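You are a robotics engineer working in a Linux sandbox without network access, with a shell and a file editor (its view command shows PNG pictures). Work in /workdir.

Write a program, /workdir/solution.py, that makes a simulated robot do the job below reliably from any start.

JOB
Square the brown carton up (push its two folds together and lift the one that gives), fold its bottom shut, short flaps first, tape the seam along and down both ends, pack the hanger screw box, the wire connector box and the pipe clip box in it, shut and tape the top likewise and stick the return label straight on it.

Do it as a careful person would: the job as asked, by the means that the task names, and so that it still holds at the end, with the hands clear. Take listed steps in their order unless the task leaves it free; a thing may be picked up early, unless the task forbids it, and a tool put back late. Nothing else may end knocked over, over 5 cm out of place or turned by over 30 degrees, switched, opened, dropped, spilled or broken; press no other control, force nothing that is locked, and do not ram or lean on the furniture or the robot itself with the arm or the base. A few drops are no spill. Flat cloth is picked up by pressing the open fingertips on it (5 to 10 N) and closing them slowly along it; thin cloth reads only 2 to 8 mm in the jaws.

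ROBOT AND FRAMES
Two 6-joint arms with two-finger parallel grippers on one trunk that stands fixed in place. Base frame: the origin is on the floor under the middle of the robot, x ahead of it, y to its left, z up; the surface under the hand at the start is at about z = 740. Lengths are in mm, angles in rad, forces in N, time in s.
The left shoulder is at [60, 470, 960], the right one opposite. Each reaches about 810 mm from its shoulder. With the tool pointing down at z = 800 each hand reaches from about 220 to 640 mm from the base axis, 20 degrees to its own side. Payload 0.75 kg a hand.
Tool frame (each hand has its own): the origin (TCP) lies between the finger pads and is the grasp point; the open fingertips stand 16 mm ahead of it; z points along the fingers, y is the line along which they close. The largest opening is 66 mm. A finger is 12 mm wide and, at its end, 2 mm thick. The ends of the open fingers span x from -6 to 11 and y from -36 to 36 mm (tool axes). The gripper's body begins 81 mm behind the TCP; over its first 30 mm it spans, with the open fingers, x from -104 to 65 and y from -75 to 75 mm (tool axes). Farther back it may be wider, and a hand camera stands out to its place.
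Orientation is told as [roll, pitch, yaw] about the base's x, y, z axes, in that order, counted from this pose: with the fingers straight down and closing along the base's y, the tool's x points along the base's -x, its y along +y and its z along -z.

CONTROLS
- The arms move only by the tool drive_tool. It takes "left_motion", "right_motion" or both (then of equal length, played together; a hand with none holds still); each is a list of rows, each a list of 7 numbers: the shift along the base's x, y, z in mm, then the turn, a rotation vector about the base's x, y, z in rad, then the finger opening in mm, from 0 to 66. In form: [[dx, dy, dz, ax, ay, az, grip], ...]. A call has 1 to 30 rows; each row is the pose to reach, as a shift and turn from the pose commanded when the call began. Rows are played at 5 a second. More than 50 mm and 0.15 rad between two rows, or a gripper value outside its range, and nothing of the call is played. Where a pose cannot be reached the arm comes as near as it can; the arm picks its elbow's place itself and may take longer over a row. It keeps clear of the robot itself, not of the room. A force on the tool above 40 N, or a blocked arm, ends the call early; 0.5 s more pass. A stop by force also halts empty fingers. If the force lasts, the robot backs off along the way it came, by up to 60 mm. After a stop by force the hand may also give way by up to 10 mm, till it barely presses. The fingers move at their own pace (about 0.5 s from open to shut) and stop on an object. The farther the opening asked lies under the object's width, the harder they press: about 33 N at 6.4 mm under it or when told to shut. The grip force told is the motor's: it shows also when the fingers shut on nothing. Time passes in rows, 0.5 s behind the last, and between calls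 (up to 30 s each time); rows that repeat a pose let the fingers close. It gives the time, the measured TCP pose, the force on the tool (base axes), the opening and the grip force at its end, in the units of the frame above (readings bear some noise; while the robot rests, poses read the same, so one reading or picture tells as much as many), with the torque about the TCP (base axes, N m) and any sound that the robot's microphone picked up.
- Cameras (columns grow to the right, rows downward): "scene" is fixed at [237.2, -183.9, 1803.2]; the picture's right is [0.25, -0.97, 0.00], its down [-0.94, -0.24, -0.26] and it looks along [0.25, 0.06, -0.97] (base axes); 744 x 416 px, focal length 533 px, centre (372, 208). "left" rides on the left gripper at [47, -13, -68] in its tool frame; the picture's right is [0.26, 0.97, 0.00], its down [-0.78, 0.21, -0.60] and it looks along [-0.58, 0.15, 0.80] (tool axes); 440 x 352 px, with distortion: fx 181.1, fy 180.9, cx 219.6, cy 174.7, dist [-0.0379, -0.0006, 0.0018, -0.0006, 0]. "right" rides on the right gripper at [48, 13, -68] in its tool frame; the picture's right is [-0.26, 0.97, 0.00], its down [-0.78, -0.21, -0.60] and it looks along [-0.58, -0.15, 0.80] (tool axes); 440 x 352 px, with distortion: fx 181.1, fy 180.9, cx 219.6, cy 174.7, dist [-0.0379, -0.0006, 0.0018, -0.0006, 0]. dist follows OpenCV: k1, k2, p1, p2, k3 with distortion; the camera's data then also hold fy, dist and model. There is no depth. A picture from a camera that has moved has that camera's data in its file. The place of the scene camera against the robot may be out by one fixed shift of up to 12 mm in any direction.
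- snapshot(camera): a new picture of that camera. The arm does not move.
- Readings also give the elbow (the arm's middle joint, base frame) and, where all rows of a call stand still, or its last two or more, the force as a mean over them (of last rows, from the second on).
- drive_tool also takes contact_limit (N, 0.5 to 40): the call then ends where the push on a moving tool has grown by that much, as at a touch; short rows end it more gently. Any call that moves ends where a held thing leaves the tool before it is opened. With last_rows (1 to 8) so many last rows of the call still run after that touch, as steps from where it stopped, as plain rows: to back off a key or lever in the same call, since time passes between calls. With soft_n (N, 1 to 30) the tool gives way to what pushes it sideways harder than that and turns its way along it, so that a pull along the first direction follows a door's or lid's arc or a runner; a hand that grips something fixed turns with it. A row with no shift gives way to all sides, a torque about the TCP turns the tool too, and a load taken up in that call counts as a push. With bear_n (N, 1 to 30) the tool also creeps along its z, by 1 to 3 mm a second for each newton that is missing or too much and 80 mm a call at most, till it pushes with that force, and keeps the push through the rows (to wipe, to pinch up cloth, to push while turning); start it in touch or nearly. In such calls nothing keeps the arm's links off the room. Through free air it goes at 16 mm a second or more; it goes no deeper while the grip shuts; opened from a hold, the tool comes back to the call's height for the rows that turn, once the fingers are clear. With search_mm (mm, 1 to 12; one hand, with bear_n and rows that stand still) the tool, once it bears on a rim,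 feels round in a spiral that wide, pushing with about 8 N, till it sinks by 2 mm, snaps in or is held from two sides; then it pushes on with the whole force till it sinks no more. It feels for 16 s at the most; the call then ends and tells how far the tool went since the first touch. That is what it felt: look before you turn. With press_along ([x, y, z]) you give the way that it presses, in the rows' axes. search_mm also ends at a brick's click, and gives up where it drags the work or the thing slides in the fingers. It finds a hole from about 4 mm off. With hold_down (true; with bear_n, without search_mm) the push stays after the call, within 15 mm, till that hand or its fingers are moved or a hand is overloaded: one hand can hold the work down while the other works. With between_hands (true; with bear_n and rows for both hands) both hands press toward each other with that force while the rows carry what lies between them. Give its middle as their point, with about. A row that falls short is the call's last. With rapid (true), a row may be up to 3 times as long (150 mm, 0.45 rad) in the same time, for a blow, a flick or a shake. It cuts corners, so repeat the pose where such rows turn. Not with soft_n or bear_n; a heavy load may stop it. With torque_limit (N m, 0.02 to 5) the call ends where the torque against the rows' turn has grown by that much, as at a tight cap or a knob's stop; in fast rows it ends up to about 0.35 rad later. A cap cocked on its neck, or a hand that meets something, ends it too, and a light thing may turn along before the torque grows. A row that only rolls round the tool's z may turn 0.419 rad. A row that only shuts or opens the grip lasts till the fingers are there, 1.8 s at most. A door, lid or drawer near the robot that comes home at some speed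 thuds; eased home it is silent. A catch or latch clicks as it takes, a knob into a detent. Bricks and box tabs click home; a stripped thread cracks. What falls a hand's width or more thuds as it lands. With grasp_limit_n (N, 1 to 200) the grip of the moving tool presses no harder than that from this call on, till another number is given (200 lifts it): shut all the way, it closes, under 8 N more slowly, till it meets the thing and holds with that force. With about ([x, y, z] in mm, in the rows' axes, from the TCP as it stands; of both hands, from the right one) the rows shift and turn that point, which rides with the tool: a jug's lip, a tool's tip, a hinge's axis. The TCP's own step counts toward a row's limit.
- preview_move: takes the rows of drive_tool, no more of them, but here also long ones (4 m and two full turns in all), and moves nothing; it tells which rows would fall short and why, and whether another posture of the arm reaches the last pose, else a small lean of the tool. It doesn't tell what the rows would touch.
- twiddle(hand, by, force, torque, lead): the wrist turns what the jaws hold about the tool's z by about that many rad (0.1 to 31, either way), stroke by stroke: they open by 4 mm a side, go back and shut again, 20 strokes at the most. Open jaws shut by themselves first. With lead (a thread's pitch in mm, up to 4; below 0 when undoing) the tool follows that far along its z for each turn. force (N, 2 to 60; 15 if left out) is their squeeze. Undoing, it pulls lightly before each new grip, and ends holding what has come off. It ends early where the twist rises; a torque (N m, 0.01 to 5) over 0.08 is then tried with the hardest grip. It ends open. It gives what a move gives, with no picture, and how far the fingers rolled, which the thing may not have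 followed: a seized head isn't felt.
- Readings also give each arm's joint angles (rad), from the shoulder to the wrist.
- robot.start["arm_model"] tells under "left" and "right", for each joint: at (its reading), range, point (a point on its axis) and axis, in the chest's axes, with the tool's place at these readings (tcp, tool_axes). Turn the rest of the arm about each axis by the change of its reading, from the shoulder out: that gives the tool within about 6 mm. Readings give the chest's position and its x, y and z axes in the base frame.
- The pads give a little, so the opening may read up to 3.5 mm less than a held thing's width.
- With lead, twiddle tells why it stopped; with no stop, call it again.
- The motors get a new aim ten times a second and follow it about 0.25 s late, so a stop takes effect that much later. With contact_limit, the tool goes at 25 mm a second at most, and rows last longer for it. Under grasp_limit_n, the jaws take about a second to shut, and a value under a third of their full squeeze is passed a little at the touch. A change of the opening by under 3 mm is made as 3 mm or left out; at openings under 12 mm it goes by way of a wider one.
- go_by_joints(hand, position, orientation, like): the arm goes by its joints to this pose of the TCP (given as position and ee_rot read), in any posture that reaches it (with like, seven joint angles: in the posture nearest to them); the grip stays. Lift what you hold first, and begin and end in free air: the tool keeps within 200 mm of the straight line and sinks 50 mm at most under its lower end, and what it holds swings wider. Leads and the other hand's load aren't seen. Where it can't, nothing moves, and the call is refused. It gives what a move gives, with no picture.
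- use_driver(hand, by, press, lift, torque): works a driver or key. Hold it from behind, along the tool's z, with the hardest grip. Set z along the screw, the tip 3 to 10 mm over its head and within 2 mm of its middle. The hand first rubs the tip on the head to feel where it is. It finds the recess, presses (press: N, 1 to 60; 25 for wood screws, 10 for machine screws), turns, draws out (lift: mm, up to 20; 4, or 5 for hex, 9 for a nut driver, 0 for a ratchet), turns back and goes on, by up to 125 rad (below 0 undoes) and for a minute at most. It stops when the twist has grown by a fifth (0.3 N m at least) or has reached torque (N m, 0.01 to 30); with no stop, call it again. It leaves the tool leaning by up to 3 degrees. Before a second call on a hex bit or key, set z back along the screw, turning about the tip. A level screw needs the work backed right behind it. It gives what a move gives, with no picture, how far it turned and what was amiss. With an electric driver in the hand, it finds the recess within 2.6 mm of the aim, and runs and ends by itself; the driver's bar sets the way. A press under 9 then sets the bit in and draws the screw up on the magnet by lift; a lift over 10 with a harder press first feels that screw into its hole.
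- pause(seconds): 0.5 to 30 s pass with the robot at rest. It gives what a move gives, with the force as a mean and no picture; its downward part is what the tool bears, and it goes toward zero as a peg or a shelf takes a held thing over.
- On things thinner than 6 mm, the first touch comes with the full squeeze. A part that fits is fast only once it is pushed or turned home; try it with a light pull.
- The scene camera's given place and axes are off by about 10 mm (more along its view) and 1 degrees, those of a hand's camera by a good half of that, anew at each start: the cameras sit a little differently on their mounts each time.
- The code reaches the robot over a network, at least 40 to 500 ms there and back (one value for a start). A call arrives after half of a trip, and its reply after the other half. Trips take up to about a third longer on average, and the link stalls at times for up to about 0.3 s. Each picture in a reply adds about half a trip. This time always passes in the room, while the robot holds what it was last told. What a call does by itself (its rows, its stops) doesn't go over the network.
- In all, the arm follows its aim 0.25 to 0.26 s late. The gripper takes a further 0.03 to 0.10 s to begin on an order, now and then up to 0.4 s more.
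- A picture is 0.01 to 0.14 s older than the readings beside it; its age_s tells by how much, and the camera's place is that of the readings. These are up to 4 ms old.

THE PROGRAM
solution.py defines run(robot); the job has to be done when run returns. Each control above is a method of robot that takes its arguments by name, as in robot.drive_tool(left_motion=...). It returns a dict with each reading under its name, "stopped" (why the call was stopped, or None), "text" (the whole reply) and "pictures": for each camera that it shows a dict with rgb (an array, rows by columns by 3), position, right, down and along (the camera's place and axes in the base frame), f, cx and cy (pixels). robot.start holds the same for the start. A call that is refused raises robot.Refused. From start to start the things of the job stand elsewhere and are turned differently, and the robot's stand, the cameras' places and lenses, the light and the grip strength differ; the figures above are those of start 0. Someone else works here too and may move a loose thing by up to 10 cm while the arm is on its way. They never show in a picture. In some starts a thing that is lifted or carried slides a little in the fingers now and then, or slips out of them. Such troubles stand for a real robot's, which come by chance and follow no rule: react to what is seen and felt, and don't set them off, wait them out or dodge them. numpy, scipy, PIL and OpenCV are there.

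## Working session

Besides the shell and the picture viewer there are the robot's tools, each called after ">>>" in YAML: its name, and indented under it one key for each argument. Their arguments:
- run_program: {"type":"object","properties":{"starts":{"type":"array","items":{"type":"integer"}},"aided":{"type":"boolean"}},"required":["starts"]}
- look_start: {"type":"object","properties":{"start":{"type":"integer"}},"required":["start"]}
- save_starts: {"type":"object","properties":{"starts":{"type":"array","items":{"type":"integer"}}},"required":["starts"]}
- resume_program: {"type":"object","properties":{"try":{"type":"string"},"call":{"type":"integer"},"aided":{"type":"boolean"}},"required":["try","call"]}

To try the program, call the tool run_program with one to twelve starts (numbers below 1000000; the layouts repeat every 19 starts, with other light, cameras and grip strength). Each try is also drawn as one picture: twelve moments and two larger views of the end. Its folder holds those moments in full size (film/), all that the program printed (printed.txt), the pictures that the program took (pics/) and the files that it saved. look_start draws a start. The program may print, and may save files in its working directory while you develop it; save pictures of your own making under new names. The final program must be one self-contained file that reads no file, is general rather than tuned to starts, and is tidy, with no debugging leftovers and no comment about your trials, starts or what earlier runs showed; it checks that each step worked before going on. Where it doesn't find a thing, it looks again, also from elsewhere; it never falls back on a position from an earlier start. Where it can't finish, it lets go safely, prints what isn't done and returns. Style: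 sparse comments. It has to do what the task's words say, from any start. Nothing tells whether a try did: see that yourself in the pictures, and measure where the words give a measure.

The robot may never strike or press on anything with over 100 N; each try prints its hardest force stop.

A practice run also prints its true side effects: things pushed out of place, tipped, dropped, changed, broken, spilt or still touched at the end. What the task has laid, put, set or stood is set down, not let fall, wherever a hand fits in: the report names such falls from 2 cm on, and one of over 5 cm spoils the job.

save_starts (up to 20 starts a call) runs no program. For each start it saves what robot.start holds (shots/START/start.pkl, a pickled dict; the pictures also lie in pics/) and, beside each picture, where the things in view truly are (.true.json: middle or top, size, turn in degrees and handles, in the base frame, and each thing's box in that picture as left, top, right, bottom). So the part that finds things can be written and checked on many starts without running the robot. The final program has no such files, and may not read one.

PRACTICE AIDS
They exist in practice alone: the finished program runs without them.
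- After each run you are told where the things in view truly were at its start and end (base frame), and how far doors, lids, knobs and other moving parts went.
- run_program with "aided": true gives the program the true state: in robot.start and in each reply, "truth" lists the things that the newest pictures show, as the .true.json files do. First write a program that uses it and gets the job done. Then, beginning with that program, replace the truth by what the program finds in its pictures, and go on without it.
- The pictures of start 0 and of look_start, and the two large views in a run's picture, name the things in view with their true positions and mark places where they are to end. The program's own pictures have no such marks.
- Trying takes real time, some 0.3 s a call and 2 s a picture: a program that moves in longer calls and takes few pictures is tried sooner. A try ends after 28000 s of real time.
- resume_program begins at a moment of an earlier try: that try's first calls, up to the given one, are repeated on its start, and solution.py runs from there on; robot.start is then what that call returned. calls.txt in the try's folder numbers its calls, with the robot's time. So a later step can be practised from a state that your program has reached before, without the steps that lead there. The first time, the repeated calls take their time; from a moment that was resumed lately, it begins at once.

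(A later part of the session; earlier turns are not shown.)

>>> run_program:
  starts: [8,14,7]
  aided: true

```text
start 8: the program ran to its end; ended at 435 s after 223 calls; force stops 0; side effects: rt carton back bottom is still touched; rt carton front bottom is still touched; picture: runs/109_start8/film.png
truly, at the start (base frame, mm): brown carton middle [449.0, -309.0, 742.0], turned -79.0 degrees; hanger screw box middle [378.0, 168.0, 760.0], turned -101.0 degrees; brown carton inside top [405.0, -318.0, 828.0], turned -79.0 degrees; wire connector box middle [445.0, 16.0, 760.0], turned -90.0 degrees; pipe clip box middle [391.0, -130.0, 758.0], turned -4.0 degrees; return label middle [531.0, -9.0, 815.0], turned -96.0 degrees; brown carton front bottom flap middle [357.0, -327.0, 742.0], turned to 0.0 degrees (shut 90.0, open 0.0); brown carton left bottom flap middle [353.0, -292.0, 749.0], turned to 0.0 degrees (shut 90.0, open 0.0); brown carton left wall middle [442.0, -274.0, 749.0], turned to 2.0 degrees (shut 90.0, open 0.0); brown carton back bottom flap middle [390.0, -494.0, 752.0], turned to 0.0 degrees (shut 90.0, open 0.0); brown carton back wall middle [482.0, -475.0, 752.0], turned to 178.0 degrees (shut 90.0, open 0.0); brown carton left top flap middle [530.0, -256.0, 749.0], turned to 0.0 degrees (shut 90.0, open 0.0); brown carton front top flap middle [541.0, -290.0, 742.0], turned to 0.0 degrees (shut 90.0, open 0.0); brown carton back top flap middle [574.0, -457.0, 752.0], turned to 0.0 degrees (shut 90.0, open 0.0); label feeder middle [557.0, -11.0, 777.0], turned -96.0 degrees; red tape gun middle [527.0, -723.0, 769.0], turned 23.0 degrees
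truly, at the end (base frame, mm): brown carton middle [309.0, -430.0, 857.0], turned -131.0 degrees; hanger screw box middle [506.0, 312.0, 760.0], turned -1.0 degrees; brown carton inside top [260.0, -347.0, 869.0], turned -131.0 degrees; wire connector box middle [492.0, 219.0, 760.0], turned -90.0 degrees; pipe clip box middle [388.0, 310.0, 758.0], turned 179.0 degrees; return label middle [531.0, -9.0, 815.0], turned -96.0 degrees; brown carton right wall middle [278.0, -378.0, 970.0], turned to 106.5 degrees (shut 90.0, open 0.0); brown carton right top flap middle [365.0, -378.0, 993.0], turned to -0.0 degrees (shut 90.0, open 0.0); brown carton right bottom flap middle [192.0, -378.0, 946.0], turned to 0.0 degrees (shut 90.0, open 0.0); brown carton front top flap middle [400.0, -430.0, 881.0], turned to 0.1 degrees (shut 90.0, open 0.0); brown carton front bottom flap middle [219.0, -430.0, 832.0], turned to 0.1 degrees (shut 90.0, open 0.0); brown carton back wall middle [309.0, -257.0, 858.0], turned to 73.5 degrees (shut 90.0, open 0.0); brown carton back top flap middle [399.0, -257.0, 882.0], turned to 0.0 degrees (shut 90.0, open 0.0); brown carton back bottom flap middle [218.0, -257.0, 833.0], turned to 0.0 degrees (shut 90.0, open 0.0); brown carton left wall middle [339.0, -309.0, 744.0], turned to 106.5 degrees (shut 90.0, open 0.0); brown carton left top flap middle [426.0, -309.0, 768.0], turned to 0.0 degrees (shut 90.0, open 0.0)
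truly, parts that move: brown carton front bottom flap turns from 90 (shut) to 0 (open) degrees: 0 at the start, 0 to 0.1 on the way, 0.1 at the end; brown carton left bottom flap turns from 90 (shut) to 0 (open) degrees: 0 at the start, 0 to 0 on the way, -0 at the end; brown carton left wall turns from 90 (shut) to 0 (open) degrees: 2 at the start, 2 to 135 on the way, 106.5 at the end; brown carton back bottom flap turns from 90 (shut) to 0 (open) degrees: 0 at the start, -0.1 to 1.5 on the way, 0 at the end; brown carton back wall turns from 90 (shut) to 0 (open) degrees: 178 at the start, 45 to 178 on the way, 73.5 at the end; brown carton left top flap turns from 90 (shut) to 0 (open) degrees: 0 at the start, 0 to 0 on the way, 0 at the end; brown carton front top flap turns from 90 (shut) to 0 (open) degrees: 0 at the start, 0 to 0.1 on the way, 0.1 at the end; brown carton back top flap turns from 90 (shut) to 0 (open) degrees: 0 at the start, 0 to 0 on the way, 0 at the end

start 14: the program ran to its end; ended at 351 s after 198 calls; force stops 0; side effects: none; picture: runs/109_start14/film.png
truly, at the start (base frame, mm): hanger screw box middle [351.0, 96.0, 760.0], turned -93.0 degrees; brown carton inside top [406.0, -251.0, 828.0], turned -104.0 degrees; wire connector box middle [475.0, 209.0, 760.0], turned 83.0 degrees; pipe clip box middle [372.0, -27.0, 758.0], turned -175.0 degrees; return label middle [509.0, -2.0, 815.0], turned -59.0 degrees; brown carton left bottom flap middle [370.0, -205.0, 749.0], turned to 0.0 degrees (shut 90.0, open 0.0); brown carton front bottom flap middle [358.0, -238.0, 742.0], turned to 0.0 degrees (shut 90.0, open 0.0); brown carton left wall middle [457.0, -228.0, 749.0], turned to 2.0 degrees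 (shut 90.0, open 0.0); brown carton back bottom flap middle [315.0, -403.0, 752.0], turned to 0.0 degrees (shut 90.0, open 0.0); brown carton back wall middle [406.0, -426.0, 752.0], turned to 178.0 degrees (shut 90.0, open 0.0); brown carton left top flap middle [545.0, -250.0, 749.0], turned to 0.0 degrees (shut 90.0, open 0.0); brown carton front top flap middle [540.0, -285.0, 742.0], turned to 0.0 degrees (shut 90.0, open 0.0); brown carton back top flap middle [497.0, -450.0, 752.0], turned to 0.0 degrees (shut 90.0, open 0.0); label feeder middle [531.0, 11.0, 777.0], turned -59.0 degrees
truly, at the end (base frame, mm): brown carton middle [283.0, -155.0, 857.0], turned -79.0 degrees; hanger screw box middle [460.0, 332.0, 760.0], turned 1.0 degrees; brown carton inside top [334.0, -145.0, 940.0], turned -79.0 degrees; wire connector box middle [475.0, 209.0, 760.0], turned 83.0 degrees; pipe clip box middle [588.0, 332.0, 758.0], turned -180.0 degrees; return label middle [509.0, -2.0, 815.0], turned -59.0 degrees; brown carton right bottom flap middle [336.0, -277.0, 978.0], turned to 0.0 degrees (shut 90.0, open 0.0); brown carton right wall middle [381.0, -268.0, 901.0], turned to 84.7 degrees (shut 90.0, open 0.0); brown carton back bottom flap middle [386.0, -151.0, 1026.0], turned to -0.9 degrees (shut 90.0, open 0.0); brown carton front bottom flap middle [236.0, -164.0, 938.0], turned to 0.2 degrees (shut 90.0, open 0.0); brown carton right top flap middle [425.0, -259.0, 823.0], turned to 0.0 degrees (shut 90.0, open 0.0); brown carton back wall middle [432.0, -142.0, 945.0], turned to 95.3 degrees (shut 90.0, open 0.0); red tape gun middle [480.0, -647.0, 769.0], turned -3.0 degrees; brown carton left bottom flap middle [290.0, -42.0, 978.0], turned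 to 6.1 degrees (shut 90.0, open 0.0); brown carton back top flap middle [478.0, -133.0, 864.0], turned to 1.0 degrees (shut 90.0, open 0.0); brown carton front top flap middle [331.0, -146.0, 777.0], turned to 1.7 degrees (shut 90.0, open 0.0)
truly, parts that move: brown carton left bottom flap turns from 90 (shut) to 0 (open) degrees: 0 at the start, 0 to 19.2 on the way, 6.1 at the end; brown carton front bottom flap turns from 90 (shut) to 0 (open) degrees: 0 at the start, 0 to 0.3 on the way, 0.2 at the end; brown carton left wall turns from 90 (shut) to 0 (open) degrees: 2 at the start, 2 to 135 on the way, 84.7 at the end; brown carton back bottom flap turns from 90 (shut) to 0 (open) degrees: 0 at the start, -13 to 0 on the way, -0.9 at the end; brown carton back wall turns from 90 (shut) to 0 (open) degrees: 178 at the start, 45 to 178 on the way, 95.3 at the end; brown carton left top flap turns from 90 (shut) to 0 (open) degrees: 0 at the start, -1.4 to 6.7 on the way, 1.2 at the end; brown carton front top flap turns from 90 (shut) to 0 (open) degrees: 0 at the start, -1.5 to 1.8 on the way, 1.7 at the end; brown carton back top flap turns from 90 (shut) to 0 (open) degrees: 0 at the start, 0 to 1 on the way, 1 at the end

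start 7: the program ran to its end; ended at 2239 s after 1227 calls; force stops 11, the hardest at 40 N; side effects: none; picture: runs/109_start7/film.png
truly, at the start (base frame, mm): brown carton middle [490.0, -387.0, 742.0], turned -72.0 degrees; hanger screw box middle [321.0, -33.0, 760.0], turned 163.0 degrees; brown carton inside top [448.0, -401.0, 828.0], turned -72.0 degrees; wire connector box middle [477.0, 54.0, 760.0], turned 143.0 degrees; pipe clip box middle [315.0, -216.0, 758.0], turned 151.0 degrees; return label middle [558.0, -148.0, 815.0], turned -107.0 degrees; brown carton left bottom flap middle [394.0, -382.0, 749.0], turned to 0.0 degrees (shut 90.0, open 0.0); brown carton front bottom flap middle [401.0, -416.0, 742.0], turned to 0.0 degrees (shut 90.0, open 0.0); brown carton left wall middle [479.0, -353.0, 749.0], turned to 2.0 degrees (shut 90.0, open 0.0); label feeder middle [583.0, -156.0, 777.0], turned -107.0 degrees; brown carton back bottom flap middle [455.0, -578.0, 752.0], turned to 0.0 degrees (shut 90.0, open 0.0); brown carton left top flap middle [564.0, -325.0, 749.0], turned to 0.0 degrees (shut 90.0, open 0.0); brown carton back wall middle [544.0, -548.0, 752.0], turned to 178.0 degrees (shut 90.0, open 0.0); brown carton front top flap middle [579.0, -357.0, 742.0], turned to 0.0 degrees (shut 90.0, open 0.0)
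truly, at the end (base frame, mm): brown carton middle [380.0, -278.0, 742.0], turned -62.0 degrees; hanger screw box middle [366.0, 212.0, 760.0], turned 179.0 degrees; brown carton inside top [341.0, -300.0, 828.0], turned -62.0 degrees; wire connector box middle [485.0, 212.0, 760.0], turned -179.0 degrees; pipe clip box middle [573.0, 144.0, 758.0], turned 0.0 degrees; return label middle [558.0, -148.0, 815.0], turned -107.0 degrees; brown carton back bottom flap middle [326.0, -376.0, 905.0], turned to -0.2 degrees (shut 90.0, open 0.0); brown carton back wall middle [409.0, -331.0, 905.0], turned to 110.7 degrees (shut 90.0, open 0.0); brown carton right bottom flap middle [373.0, -455.0, 822.0], turned to 0.1 degrees (shut 90.0, open 0.0); brown carton right wall middle [452.0, -412.0, 823.0], turned to 69.3 degrees (shut 90.0, open 0.0); brown carton back top flap middle [491.0, -287.0, 904.0], turned to 0.3 degrees (shut 90.0, open 0.0); brown carton left bottom flap middle [258.0, -241.0, 824.0], turned to 0.5 degrees (shut 90.0, open 0.0); brown carton right top flap middle [532.0, -369.0, 822.0], turned to 0.1 degrees (shut 90.0, open 0.0); brown carton front bottom flap middle [298.0, -323.0, 742.0], turned to 0.2 degrees (shut 90.0, open 0.0); brown carton left wall middle [337.0, -198.0, 824.0], turned to 69.3 degrees (shut 90.0, open 0.0); brown carton left top flap middle [416.0, -155.0, 824.0], turned to 0.9 degrees (shut 90.0, open 0.0)
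truly, parts that move: brown carton left bottom flap turns from 90 (shut) to 0 (open) degrees: 0 at the start, 0 to 5.3 on the way, 0.5 at the end; brown carton front bottom flap turns from 90 (shut) to 0 (open) degrees: 0 at the start, 0 to 0.6 on the way, 0.2 at the end; brown carton left wall turns from 90 (shut) to 0 (open) degrees: 2 at the start, 2 to 129.7 on the way, 69.3 at the end; brown carton back bottom flap turns from 90 (shut) to 0 (open) degrees: 0 at the start, -1.6 to 0 on the way, -0.2 at the end; brown carton left top flap turns from 90 (shut) to 0 (open) degrees: 0 at the start, 0 to 2.3 on the way, 0.9 at the end; brown carton back wall turns from 90 (shut) to 0 (open) degrees: 178 at the start, 50.3 to 178 on the way, 110.7 at the end; brown carton front top flap turns from 90 (shut) to 0 (open) degrees: 0 at the start, 0 to 1.7 on the way, 0.5 at the end; brown carton back top flap turns from 90 (shut) to 0 (open) degrees: 0 at the start, 0 to 0.3 on the way, 0.3 at the end
```

```bash
cd /workdir && ls && wc -l src/*.py && cat cfg.py && cat aided.py && cat dev.py && ls runs | tail -20
```

```text
__pycache__
aid.py
aided.py
build.py
cfg.py
cfg_pre.py
dev.py
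ed.py
last.sh
lg.sh
lgs.sh
lib.py
lk.py
maps.py
mont.py
old
pics
rng.sh
runs
shots
solution.py
src
src_bak_0700
start0
t1.py
t2.py
t3.py
t4.py
tape.sh
tbox.py
tcal.py
tcal2.py
tcal3.py
tdraw.py
tfin.py
tfit.py
tflap.py
tgun.py
tl.py
tplan.py
tsmall.py
tsq.py
v
   299 src/a_base.py
   141 src/b_world.py
   529 src/c_core.py
   161 src/c_eyes.py
   986 src/d_steps.py
     9 src/e_run.py
  2125 total
exec(open('/workdir/aided.py').read())
import os
def main(s):
    st=int(os.getcwd().split('start')[-1].split('/')[0].split('_')[0]) if 'start' in os.getcwd() else -1
    log('cwd',os.getcwd(),s.stepname,s.n)
    if s.stepname=='strip1':
        s.watch=1; s.lay_strip('right'); s.mark('pass1'); s.let_go('left'); s.withdraw(right=60*Z) if 0 else None; s.snap('scene')
    elif s.stepname.startswith('1'): whole(s,1,2)
    else: whole(s,0,2)
class Aided(Job):
    """Own perception throughout; the truth, where there is one, is only logged."""
    watch=0
    def snap(s,c): return s.view(c)
    def has(s,n): return n in getattr(s,'seen',())
    def tstand(s):
        T={n:s.truth[n] for n in s.seen}; g=s.carton; cs=[]
        for n,t in T.items():
            if n.endswith('flap') and n.split()[0] in('front','back') and 'axis' in t and abs(t['axis'][2])<.2:
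                pv=vec(*t['pivot']); az=wrap(azimuth(t['axis'])-90,180)+90; f=heading(az-90); cs.append((pv-np.sign((pv-g.c)@f)*87*f,az))
        if not cs: return None,{}
        k=Thing(level(np.mean([c for c,_ in cs],0),g.c[2]),np.mean([a for _,a in cs])); ang={}
        for n in FLAPS:
            m=f"{n} {'bottom' if g.c[2]>850 else 'top'} flap"
            if m in T:
                d=k.local(vec(*T[m]['pivot'])); ang[('left' if d[0]>0 else 'right') if n in('left','right') else ('back' if d[1]>0 else 'front')]=T[m]['now']
        return k,ang
    def shear(s): T=s.truth; return [T[k]['now'] if k!='back wall' else 180-T[k]['now'] for k in ('left wall','right wall','back wall') if s.has(k)][:1]
    def see_standing(s,*free):
        g=s.carton
        try: super().see_standing(*free)
        finally:
            k=s.carton; t,ang=s.tstand()
            log('  standing',I(k.c),'%.0f'%k.az,'moved',I((k.c-g.c)[:2]),'err',I([*(k.c-t.c)[:2],k.az-t.az]) if t else '?',' '.join(f"{n[0]}{'*'*(n in free)}{s.flaps[n]:.0f}/{ang.get(n,np.nan):.0f}".replace('/nan','') for n in FLAPS),s.shear())
        return k
    def see_lying(s,wide=True):
        try: super().see_lying(wide)
        finally:
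            k=s.carton; t=s.truth['inside'] if s.has('inside') else None
            log('  lying',I(k.c),'%.0f'%k.az,'ang %.0f'%s.wall_angle,s.shear(),'err',I([*(k.c-vec(*t['top'])-45*heading(t['yaw']+90))[:2],wrap(k.az-t['yaw']-180)]) if t else '?')
        return k
    def survey(s):
        super().survey(); log('  edges',I(s.edges),'carton',I(s.carton.c),'%.0f'%s.carton.az,'label',I(s.label.c),'%.0f'%s.label.az,'gun',I(s.gun.c),'%.0f'%s.gun.az,[I(b.c[:2]) for b in s.boxes.values()])
    def tgun(s,hand):
        t=s.truth['red tape gun']; c=vec(*t['centre']); h=vec(*t['handles'][0]); a=unit(c-h); R=s.pose(hand)[1]
        w=unit(np.cross(a,-SIDE[hand]*R[:,1])); u=turn(w,-10.3)@a; return h,np.stack([u,np.cross(w,u),w],1)
    def gst(s,tag,hand):
        txt=''
        if s.watch and s.truth:
            s.snap('scene'); k=s.tstand()[0]
            if s.has('red tape gun'):
                k=s.tk=k or getattr(s,'tk',s.carton); o,A=s.tgun(hand); txt=f"true {I(k.local(o+A@ROLLER_AT)*(SIDE[hand],1,1))} slope {np.degrees(np.arctan2(-A[2,0],-SIDE[hand]*A[:,0]@k.e)):.0f} carton {I(s.carton.local(k.c)[:2])}"
        log('  ',str(tag).replace('np.float64',''),'est',I(s.roller(hand)),txt,'g%.0f'%s.opening(hand))
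    def gpose(s,hand):
        if not(s.watch and s.truth): return
        s.snap('right')
        if s.has('red tape gun'):
            o,A=s.tgun(hand); R=s.pose(hand)[1]; log('   gun',hand,'true lean %.0f'%np.degrees(np.arctan2(A[:,0]@R[:,0],A[:,0]@R[:,2])),'off',I((o-s.tip(hand))@A),'held',I(s.held),'g%.0f'%s.opening(hand))
    def lab(s,tag):
        if not(s.watch and s.truth): return
        s.snap('scene'); k=s.tstand()[0] or s.carton
        if s.has('return label'): t=s.truth['return label']; log('  ',tag,I(k.local(vec(*t['centre']))),'yaw',round(wrap(t['yaw']+90-k.az,180)),'tilt',t['tilt'],s.sounds); s.sounds.clear()
def whole(job,first=0,last=99):
    for i,(words,*step) in list(enumerate(job.steps()))[first:last]:
        job.mark(f'{i} {words}')
        if not job.persist(*step): log('GAVE UP'); job.give_up(); return
    log('ALL DONE')
"""Harness: logging, truth, saving and resuming. Not part of the final program."""
import sys, os, glob, pickle, json, time, traceback, types
import numpy as np
np.set_printoptions(precision=1, suppress=True, linewidth=220)
def source(): return '\n\n'.join(open(f).read() for f in sorted(glob.glob('/workdir/src/[a-z]_*.py')))
def load():
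    m=types.ModuleType('sol'); sys.modules['sol']=m
    for f in sorted(glob.glob('/workdir/src/[a-z]_*.py')): exec(compile(open(f).read(),f,'exec'),m.__dict__)
    return m
def key(r): return '%.1f_%.0f_%.0f'%(r['clock'],r['left_position'][0],r['right_position'][0])
def run(robot):
    import cv2; cv2.setNumThreads(1)
    S=load(); cfg={}
    exec(compile(open('/workdir/cfg.py').read(),'cfg','exec'),S.__dict__)
    logf=open('log.txt','a'); t0=time.time()
    def log(*a): print(*[np.round(x,1) if isinstance(x,(float,np.ndarray)) else x for x in a],file=logf,flush=True)
    S.log=log; S.print=log
    I=lambda v:'('+','.join('%.0f'%x for x in v)+')'
    S.I=I
    class Dev(S.Aided if hasattr(S,'Aided') else S.Job):
        n=0; npic=0; verbose=True
        def call(s,control,**a):
            before={h:s.pose(h) for h in S.HANDS}
            t1=time.time(); c1=s.read['clock']; r=super().call(control,**a); s.n+=1; print(control,len(a.get('left_motion',a.get('right_motion',[]))),'bear_n' in a,round(s.read['clock']-c1,2),round(time.time()-t1,2),file=open('times.txt','a'))
            if 'truth' in r and control=='snapshot':
                s.seen=[t['name'].replace('brown carton ','') for t in r['truth']]
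                s.truth={**s.truth,**dict(zip(s.seen,r['truth']))}
            if control=='snapshot':
                s.npic+=1; c=a['camera']; who=[f.name for f in traceback.extract_stack() if f.filename.startswith('/workdir/src') or f.filename=='cfg']
                pic={k:v for k,v in r['pictures'][c].items() if k!='rgb'}
                import cv2; os.makedirs('p',exist_ok=True); cv2.imwrite(f'p/{s.n:04d}_{c}.png',r['pictures'][c]['rgb'][...,::-1])
                v=S.View.of({**pic,'rgb':r['pictures'][c]['rgb']}); v=v if s.camera is None else v.moved(s.camera[:3],s.camera[3:]) if c=='scene' else v.carried(s.reading(c),s.pose(c),s.errors[c][6:])
                pickle.dump(dict(view=(v.eye,v.axes,v.focal,v.centre),carton=hasattr(s,'carton') and (s.carton.c,s.carton.az),flaps=dict(s.flaps),held=getattr(s,'held',None),pic=pic,truth=r.get('truth'),who=who,pose={h:s.pose(h) for h in S.HANDS},jaws=dict(s.jaws),step=s.stepname),open(f'p/{s.n:04d}_{c}.pkl','wb'))
            if control=='drive_tool':
                ex={k:v for k,v in r.items() if k not in ('clock','stopped','text','pictures','truth','chest position','chest axes') and not k.startswith(('left_','right_')) and 'joints allow' not in k and 'stop' not in k}
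                txt=''
                for h in S.HANDS:
                    if h+'_motion' in a:
                        want=s.cmd[h][0]+np.array(a[h+'_motion'][-1][:3])
                        txt+=f" {h[0].upper()}{I(s.pose(h)[0])} lag{I(want-s.pose(h)[0])} F{I(s.force(h))} g{s.opening(h):.0f}"
                opt=''.join(f' {k[:4]}{v}' for k,v in a.items() if k in('bear_n','contact_limit'))
                bad=(' !!'+r['stopped'][:70] if r['stopped'] else '')+(' '+str(ex)[:150] if ex else '')
                print(f'#{s.n}{txt}{opt}{bad}',file=logf,flush=True)
            return r
    if robot.start['clock']>0:
        want=[float(x) for x in key(robot.start).split('_')]
        fs=sorted([f for f in glob.glob('/workdir/runs/*/st_*.pkl') if np.allclose([float(x) for x in f[:-4].split('_')[-3:]],want,atol=np.array([1.5,12,12]))],key=os.path.getmtime)
        if not fs: raise SystemExit('no state '+key(robot.start))
        job=Dev.__new__(Dev); job.__dict__.update(pickle.load(open(fs[-1],'rb'))); job.robot=robot; job.read=robot.start; job.__dict__.setdefault('unsure',set(S.HANDS))
    else:
        job=Dev(robot); job.truth={t['name'].replace('brown carton ',''):t for t in robot.start.get('truth',[])}; job.seen=list(job.truth); job.stepname=''
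    def mark(name):
        job.stepname=name
        pickle.dump({k:v for k,v in job.__dict__.items() if k not in('robot','mark')},open(f'st_{job.n}_{key(job.read)}.pkl','wb'))
        log(f'== {name} @call {job.n} pics {job.npic} clock {job.read["clock"]:.0f} real {time.time()-t0:.0f} cpu {time.process_time():.0f}')
    job.mark=mark
    try: S.main(job)
    except Exception: log(traceback.format_exc()[-900:])
    mark('end')
106_start0
106_start13
106_start2
106_start7
107_start1
107_start13
107_start14
107_start16
107_start17
107_start2
107_start3
107_start4
107_start5
107_start6
107_start7
107_start8
108_start13
109_start14
109_start7
109_start8
```

```bash
cd /workdir && cat src/a_base.py
```

```text
"""Erect, tape, pack, shut and label a carton with two arms (mm, degrees, N)."""
import itertools
import math

import cv2
import numpy as np
from scipy.optimize import least_squares

X, Y, Z = np.eye(3)
HANDS = ('left', 'right')
SIDE = {'left': 1, 'right': -1}
DOWN = np.diag([-1., 1, -1])
TABLE = 740.
TIP, WRIST = 16., 199.7
UPPER, FORE, CRANK = np.hypot(300, 60), 300., np.arctan2(60, 300)
RANGE = np.array([[-3.05, 3.05], [-1.81, 1.22], [.04, 3.1], [-3.05, 3.05], [.1, 2.19], [-3.05, 3.05]])
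SHOULDER = {h: np.array([60., 470 * SIDE[h], 960]) for h in HANDS}


class Failed(Exception):
    """A step that did not work out."""


# ---------------------------------------------------------------- geometry

def vec(*a):
    return np.array(a, float)


def norm(v):
    return float(np.linalg.norm(v))


def unit(v):
    return v / np.linalg.norm(v)


def sin(a):
    return np.sin(np.radians(a))


def cos(a):
    return np.cos(np.radians(a))


def wrap(a, period=360):
    return (a + period / 2) % period - period / 2


def heading(a):
    return vec(cos(a), sin(a), 0)


def azimuth(v):
    return np.degrees(np.arctan2(v[1], v[0]))


def level(p, z):
    return vec(p[0], p[1], z)


def rotation(v):
    return cv2.Rodrigues(np.array(v, float))[0]


def turn(axis, a):
    return rotation(axis * np.radians(a))


def rotvec(R):
    v = vec(R[2, 1] - R[1, 2], R[0, 2] - R[2, 0], R[1, 0] - R[0, 1]) / 2
    s, c = norm(v), (np.trace(R) - 1) / 2
    return v * np.arctan2(s, c) / s if s > 1e-9 else cv2.Rodrigues(R)[0].ravel()


def aim(az, tilt, roll=0):
    """Tool that points down, swung up by tilt toward az; at roll 0 its camera is underneath."""
    return turn(Z, az) @ turn(-Y, tilt) @ DOWN @ turn(Z, roll)


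def tip_at(p, R):
    return p - TIP * R[:, 2], R


def joints(hand, p, R):
    """Joint angles for a tool pose; a pose too far away gets the stretched arm."""
    w = p - WRIST * R[:, 2] - SHOULDER[hand]
    d = np.clip(norm(w), 30, UPPER + FORE - .01)
    waist, rise = np.arctan2(w[1], w[0]), np.arctan2(norm(w[:2]), w[2])
    upper = rise - np.arccos((d * d + UPPER ** 2 - FORE ** 2) / (2 * d * UPPER)) - CRANK
    fore = rise + np.arccos((d * d + FORE ** 2 - UPPER ** 2) / (2 * d * FORE))
    M = (rotation(Z * waist) @ rotation(Y * fore)).T @ R
    return vec(waist, upper, fore - upper, np.arctan2(M[1, 2], M[0, 2]),
               np.arccos(np.clip(M[2, 2], -1, 1)), np.arctan2(M[2, 1], -M[2, 0]))


def tool_pose(hand, q):
    p, R = SHOULDER[hand], np.eye(3)
    links = (0 * Z, vec(60, 0, 300), FORE * Z, 0 * Z, 0 * Z, WRIST * Z)
    for axis, link, a in zip((Z, Y, Y, Z, Y, Z), links, q):
        R = R @ rotation(axis * a)
        p = p + R @ link
    return p, R


def offset_pose(hand, pose, offsets):
    """The pose with every joint turned on by its offset."""
    q = joints(hand, *pose)
    (p0, R0), (p1, R1) = tool_pose(hand, q), tool_pose(hand, q + offsets)
    return pose[0] + p1 - p0, R1 @ R0.T @ pose[1]


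def stretch(hand, p, R):
    return norm(p - WRIST * R[:, 2] - SHOULDER[hand])


def reaches(hand, p, R, limit=592):
    q = joints(hand, p, R)
    return stretch(hand, p, R) < limit and np.all(q > RANGE[:, 0] + .06) and np.all(q < RANGE[:, 1] - .06)


def within_reach(hand, p, R, limit=596):
    """The pose, drawn level toward the shoulder as far as the arm needs."""
    w = p - WRIST * R[:, 2] - SHOULDER[hand]
    over = norm(w[:2]) - np.sqrt(max(limit ** 2 - w[2] ** 2, 0))
    return p - max(over, 0) * unit(level(w, 0)), R


def blend(a, b, t):
    return a[0] + t * (b[0] - a[0]), rotation(t * rotvec(b[1] @ a[1].T)) @ a[1]


def row_count(a, b, step, swing):
    return max(1, int(np.ceil(max(norm(b[0] - a[0]) / step, norm(rotvec(b[1] @ a[1].T)) / swing))))


# ---------------------------------------------------------------- moving

HOME = {h: (vec(290, 470 * SIDE[h], 1090), DOWN) for h in HANDS}


class Arms:
    """Keeps track of the commanded poses and turns poses into rows; the joints' offsets are allowed for."""

    def __init__(self, robot):
        self.robot, self.read = robot, robot.start
        self.errors = {h: np.zeros(12) for h in HANDS}
        self.cmd = {h: self.pose(h) for h in HANDS}
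        self.jaws = {h: 66. for h in HANDS}
        self.sounds, self.unsure, self.stopped = [], set(), None

    def call(self, control, **args):
        reply = getattr(self.robot, control)(**args)
        if 'left_position' in reply:
            self.read = reply
        if reply.get('heard'):
            self.sounds.append(str(reply['heard']))
        return reply

    def wait(self, seconds):
        self.call('pause', seconds=seconds)

    def as_read(self, hand, pose):
        return offset_pose(hand, pose, -self.errors[hand][:6])

    def as_true(self, hand, pose):
        return offset_pose(hand, pose, self.errors[hand][:6])

    def reading(self, hand):
        r, p, y = self.read[hand + '_ee_rot']
        return vec(*self.read[hand + '_position']), rotation(Z * y) @ rotation(Y * p) @ rotation(X * r) @ DOWN

    def pose(self, hand):
        return self.as_true(hand, self.reading(hand))

    def tip(self, hand):
        p, R = self.pose(hand)
        return p + TIP * R[:, 2]

    def opening(self, hand):
        return self.read[hand + '_opening']

    def force(self, hand):
        return vec(*self.read[hand + '_ft_force'])

    def sync(self, *hands):
        for h in hands:
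            self.cmd[h] = self.pose(h)
            self.unsure.add(h)

    def play(self, paths, **options):
        """Drive through lists of read poses, one a row after the first; False if the robot stopped short."""
        now = {h: path[0] for h, path in paths.items()}
        for i in range(1, max(map(len, paths.values())), 30):
            part = {h: path[i:i + 30] for h, path in paths.items()}
            rows = {h + '_motion': [[*map(float, p - now[h][0]), *map(float, rotvec(R @ now[h][1].T)), float(self.jaws[h])]
                                    for p, R in part[h]] for h in part}
            reply = self.call('drive_tool', **rows, **options)
            self.stopped = reply['stopped']
            if self.stopped or any('out of reach' in key for key in reply):
                self.sync(*part)
                return False
            for h in part:
                p, R = part[h][-1]
                if 'bear_n' in options and 'between_hands' not in options:
                    d = unit(vec(*options['press_along']))
                    p = p + d * ((self.reading(h)[0] - p) @ d)
                    self.unsure.add(h)
                now[h] = p, R
                self.cmd[h] = self.as_true(h, now[h])
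        return True

    def go(self, ways, step=35, swing=.12, rest=0, **options):
        """Straight lines through the given poses of each hand, in step with each other."""
        ways = {h: [self.as_read(h, pose) for pose in [self.cmd[h]] + (way if isinstance(way, list) else [way])]
                for h, way in ways.items()}
        paths = {h: way[:1] for h, way in ways.items()}
        for k in range(1, max(len(way) for way in ways.values())):
            legs = {h: (way[min(k - 1, len(way) - 1)], way[min(k, len(way) - 1)]) for h, way in ways.items()}
            n = max(row_count(*leg, step, swing) for leg in legs.values())
            for h, leg in legs.items():
                paths[h] += [blend(*leg, j / n) for j in range(1, n + 1)]
        return self.play({h: path + path[-1:] * rest for h, path in paths.items()}, **options)

    def shift(self, hand, by, **options):
        p, R = self.cmd[hand]
        return self.go({hand: within_reach(hand, p + by, R)}, **options)

    def lift(self, hand, height):
        """Up, and in from full stretch, where the elbow's friction would read as a great force."""
        p, R = self.cmd[hand]
        return self.go({hand: within_reach(hand, p + height * Z, R, 562)}, step=20)

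    def travel(self, ways):
        """Through free air, evenly in the joints, so that no joint runs into its stop, but never sagging below the straight way."""
        paths = {}
        for h, way in ways.items():
            paths[h], a = [], joints(h, *self.cmd[h])
            for goal in way if isinstance(way, list) else [way]:
                b = joints(h, *within_reach(h, *goal))
                fine = [tool_pose(h, a + t * (b - a)) for t in np.linspace(0, 1, 13)]
                n = max(row_count(u, v, 44 / 12, .135 / 12) for u, v in zip(fine, fine[1:]))
                for t in np.arange(1, n + 1) / n:
                    p, R = tool_pose(h, a + t * (b - a))
                    paths[h].append(within_reach(h, level(p, max(p[2], (1 - t) * fine[0][0][2] + t * fine[-1][0][2])), R, 600))
                a = b
        if not self.go(paths, step=49, swing=.148):
            raise Failed('an arm was stopped on its way')

    def home(self, *hands):
        self.travel({h: HOME[h] for h in hands or HANDS})
        for h in self.unsure & set(hands or HANDS):
            self.call('go_by_joints', hand=h, position=list(HOME[h][0]), orientation=[0, 0, 0])
            self.cmd[h] = self.as_true(h, HOME[h])
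            self.unsure.remove(h)

    def settle(self, goals, tolerance=2.5, tries=2):
        """Take out the lag of the soft joints."""
        for _ in range(tries):
            off = {h: goal[0] - self.pose(h)[0] for h, goal in goals.items()}
            if max(map(norm, off.values())) < tolerance:
                break
            self.go({h: within_reach(h, self.cmd[h][0] + off[h] * min(1, 30 / (norm(off[h]) + .1)),
                                     goals[h][1] @ self.pose(h)[1].T @ self.cmd[h][1], 603) for h in goals})

    def land(self, hand, p, R):
        """Come down to a pose from above, allowing for the lag that shows on the way."""
        self.go({hand: within_reach(hand, p + 36 * Z, R)}, step=22)
        for _ in range(2):
            off = p - self.pose(hand)[0]
            if norm(off) > 4:
                self.shift(hand, off, step=12)

    def grip(self, hand, width, force=200, rows=3):
        self.jaws[hand] = width
        self.go({hand: self.cmd[hand]}, rest=rows, grasp_limit_n=force)

    def press(self, hand, force, along=-Z, tries=5, **options):
        """Creep until the tool bears on something with that force."""
        for _ in range(tries):
            before = self.pose(hand)[0]
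            self.go({hand: self.cmd[hand]}, rest=9, bear_n=force, press_along=list(map(float, along)), **options)
            if (self.pose(hand)[0] - before) @ along < 2:
                return True
        return False

    def track(self, ways, lead=None, most=.18, **options):
        """Follow poses one call each, leading with the waist by as much as it lags."""
        lead = lead or dict.fromkeys(ways, 0.)
        for poses in zip(*ways.values()):
            goals = dict(zip(ways, poses))
            swung = {h: within_reach(h, SHOULDER[h] + rotation(Z * lead[h]) @ (p - SHOULDER[h]),
                                     rotation(Z * lead[h]) @ R, 602) for h, (p, R) in goals.items()}
            if not self.go(swung, **options):
                break
            for h, (p, R) in goals.items():
                arm = level(p - SHOULDER[h], 0)
                lead[h] = np.clip(lead[h] + .9 * (p - self.pose(h)[0]) @ np.cross(Z, arm) / (arm @ arm), -most, most)
        return lead
```

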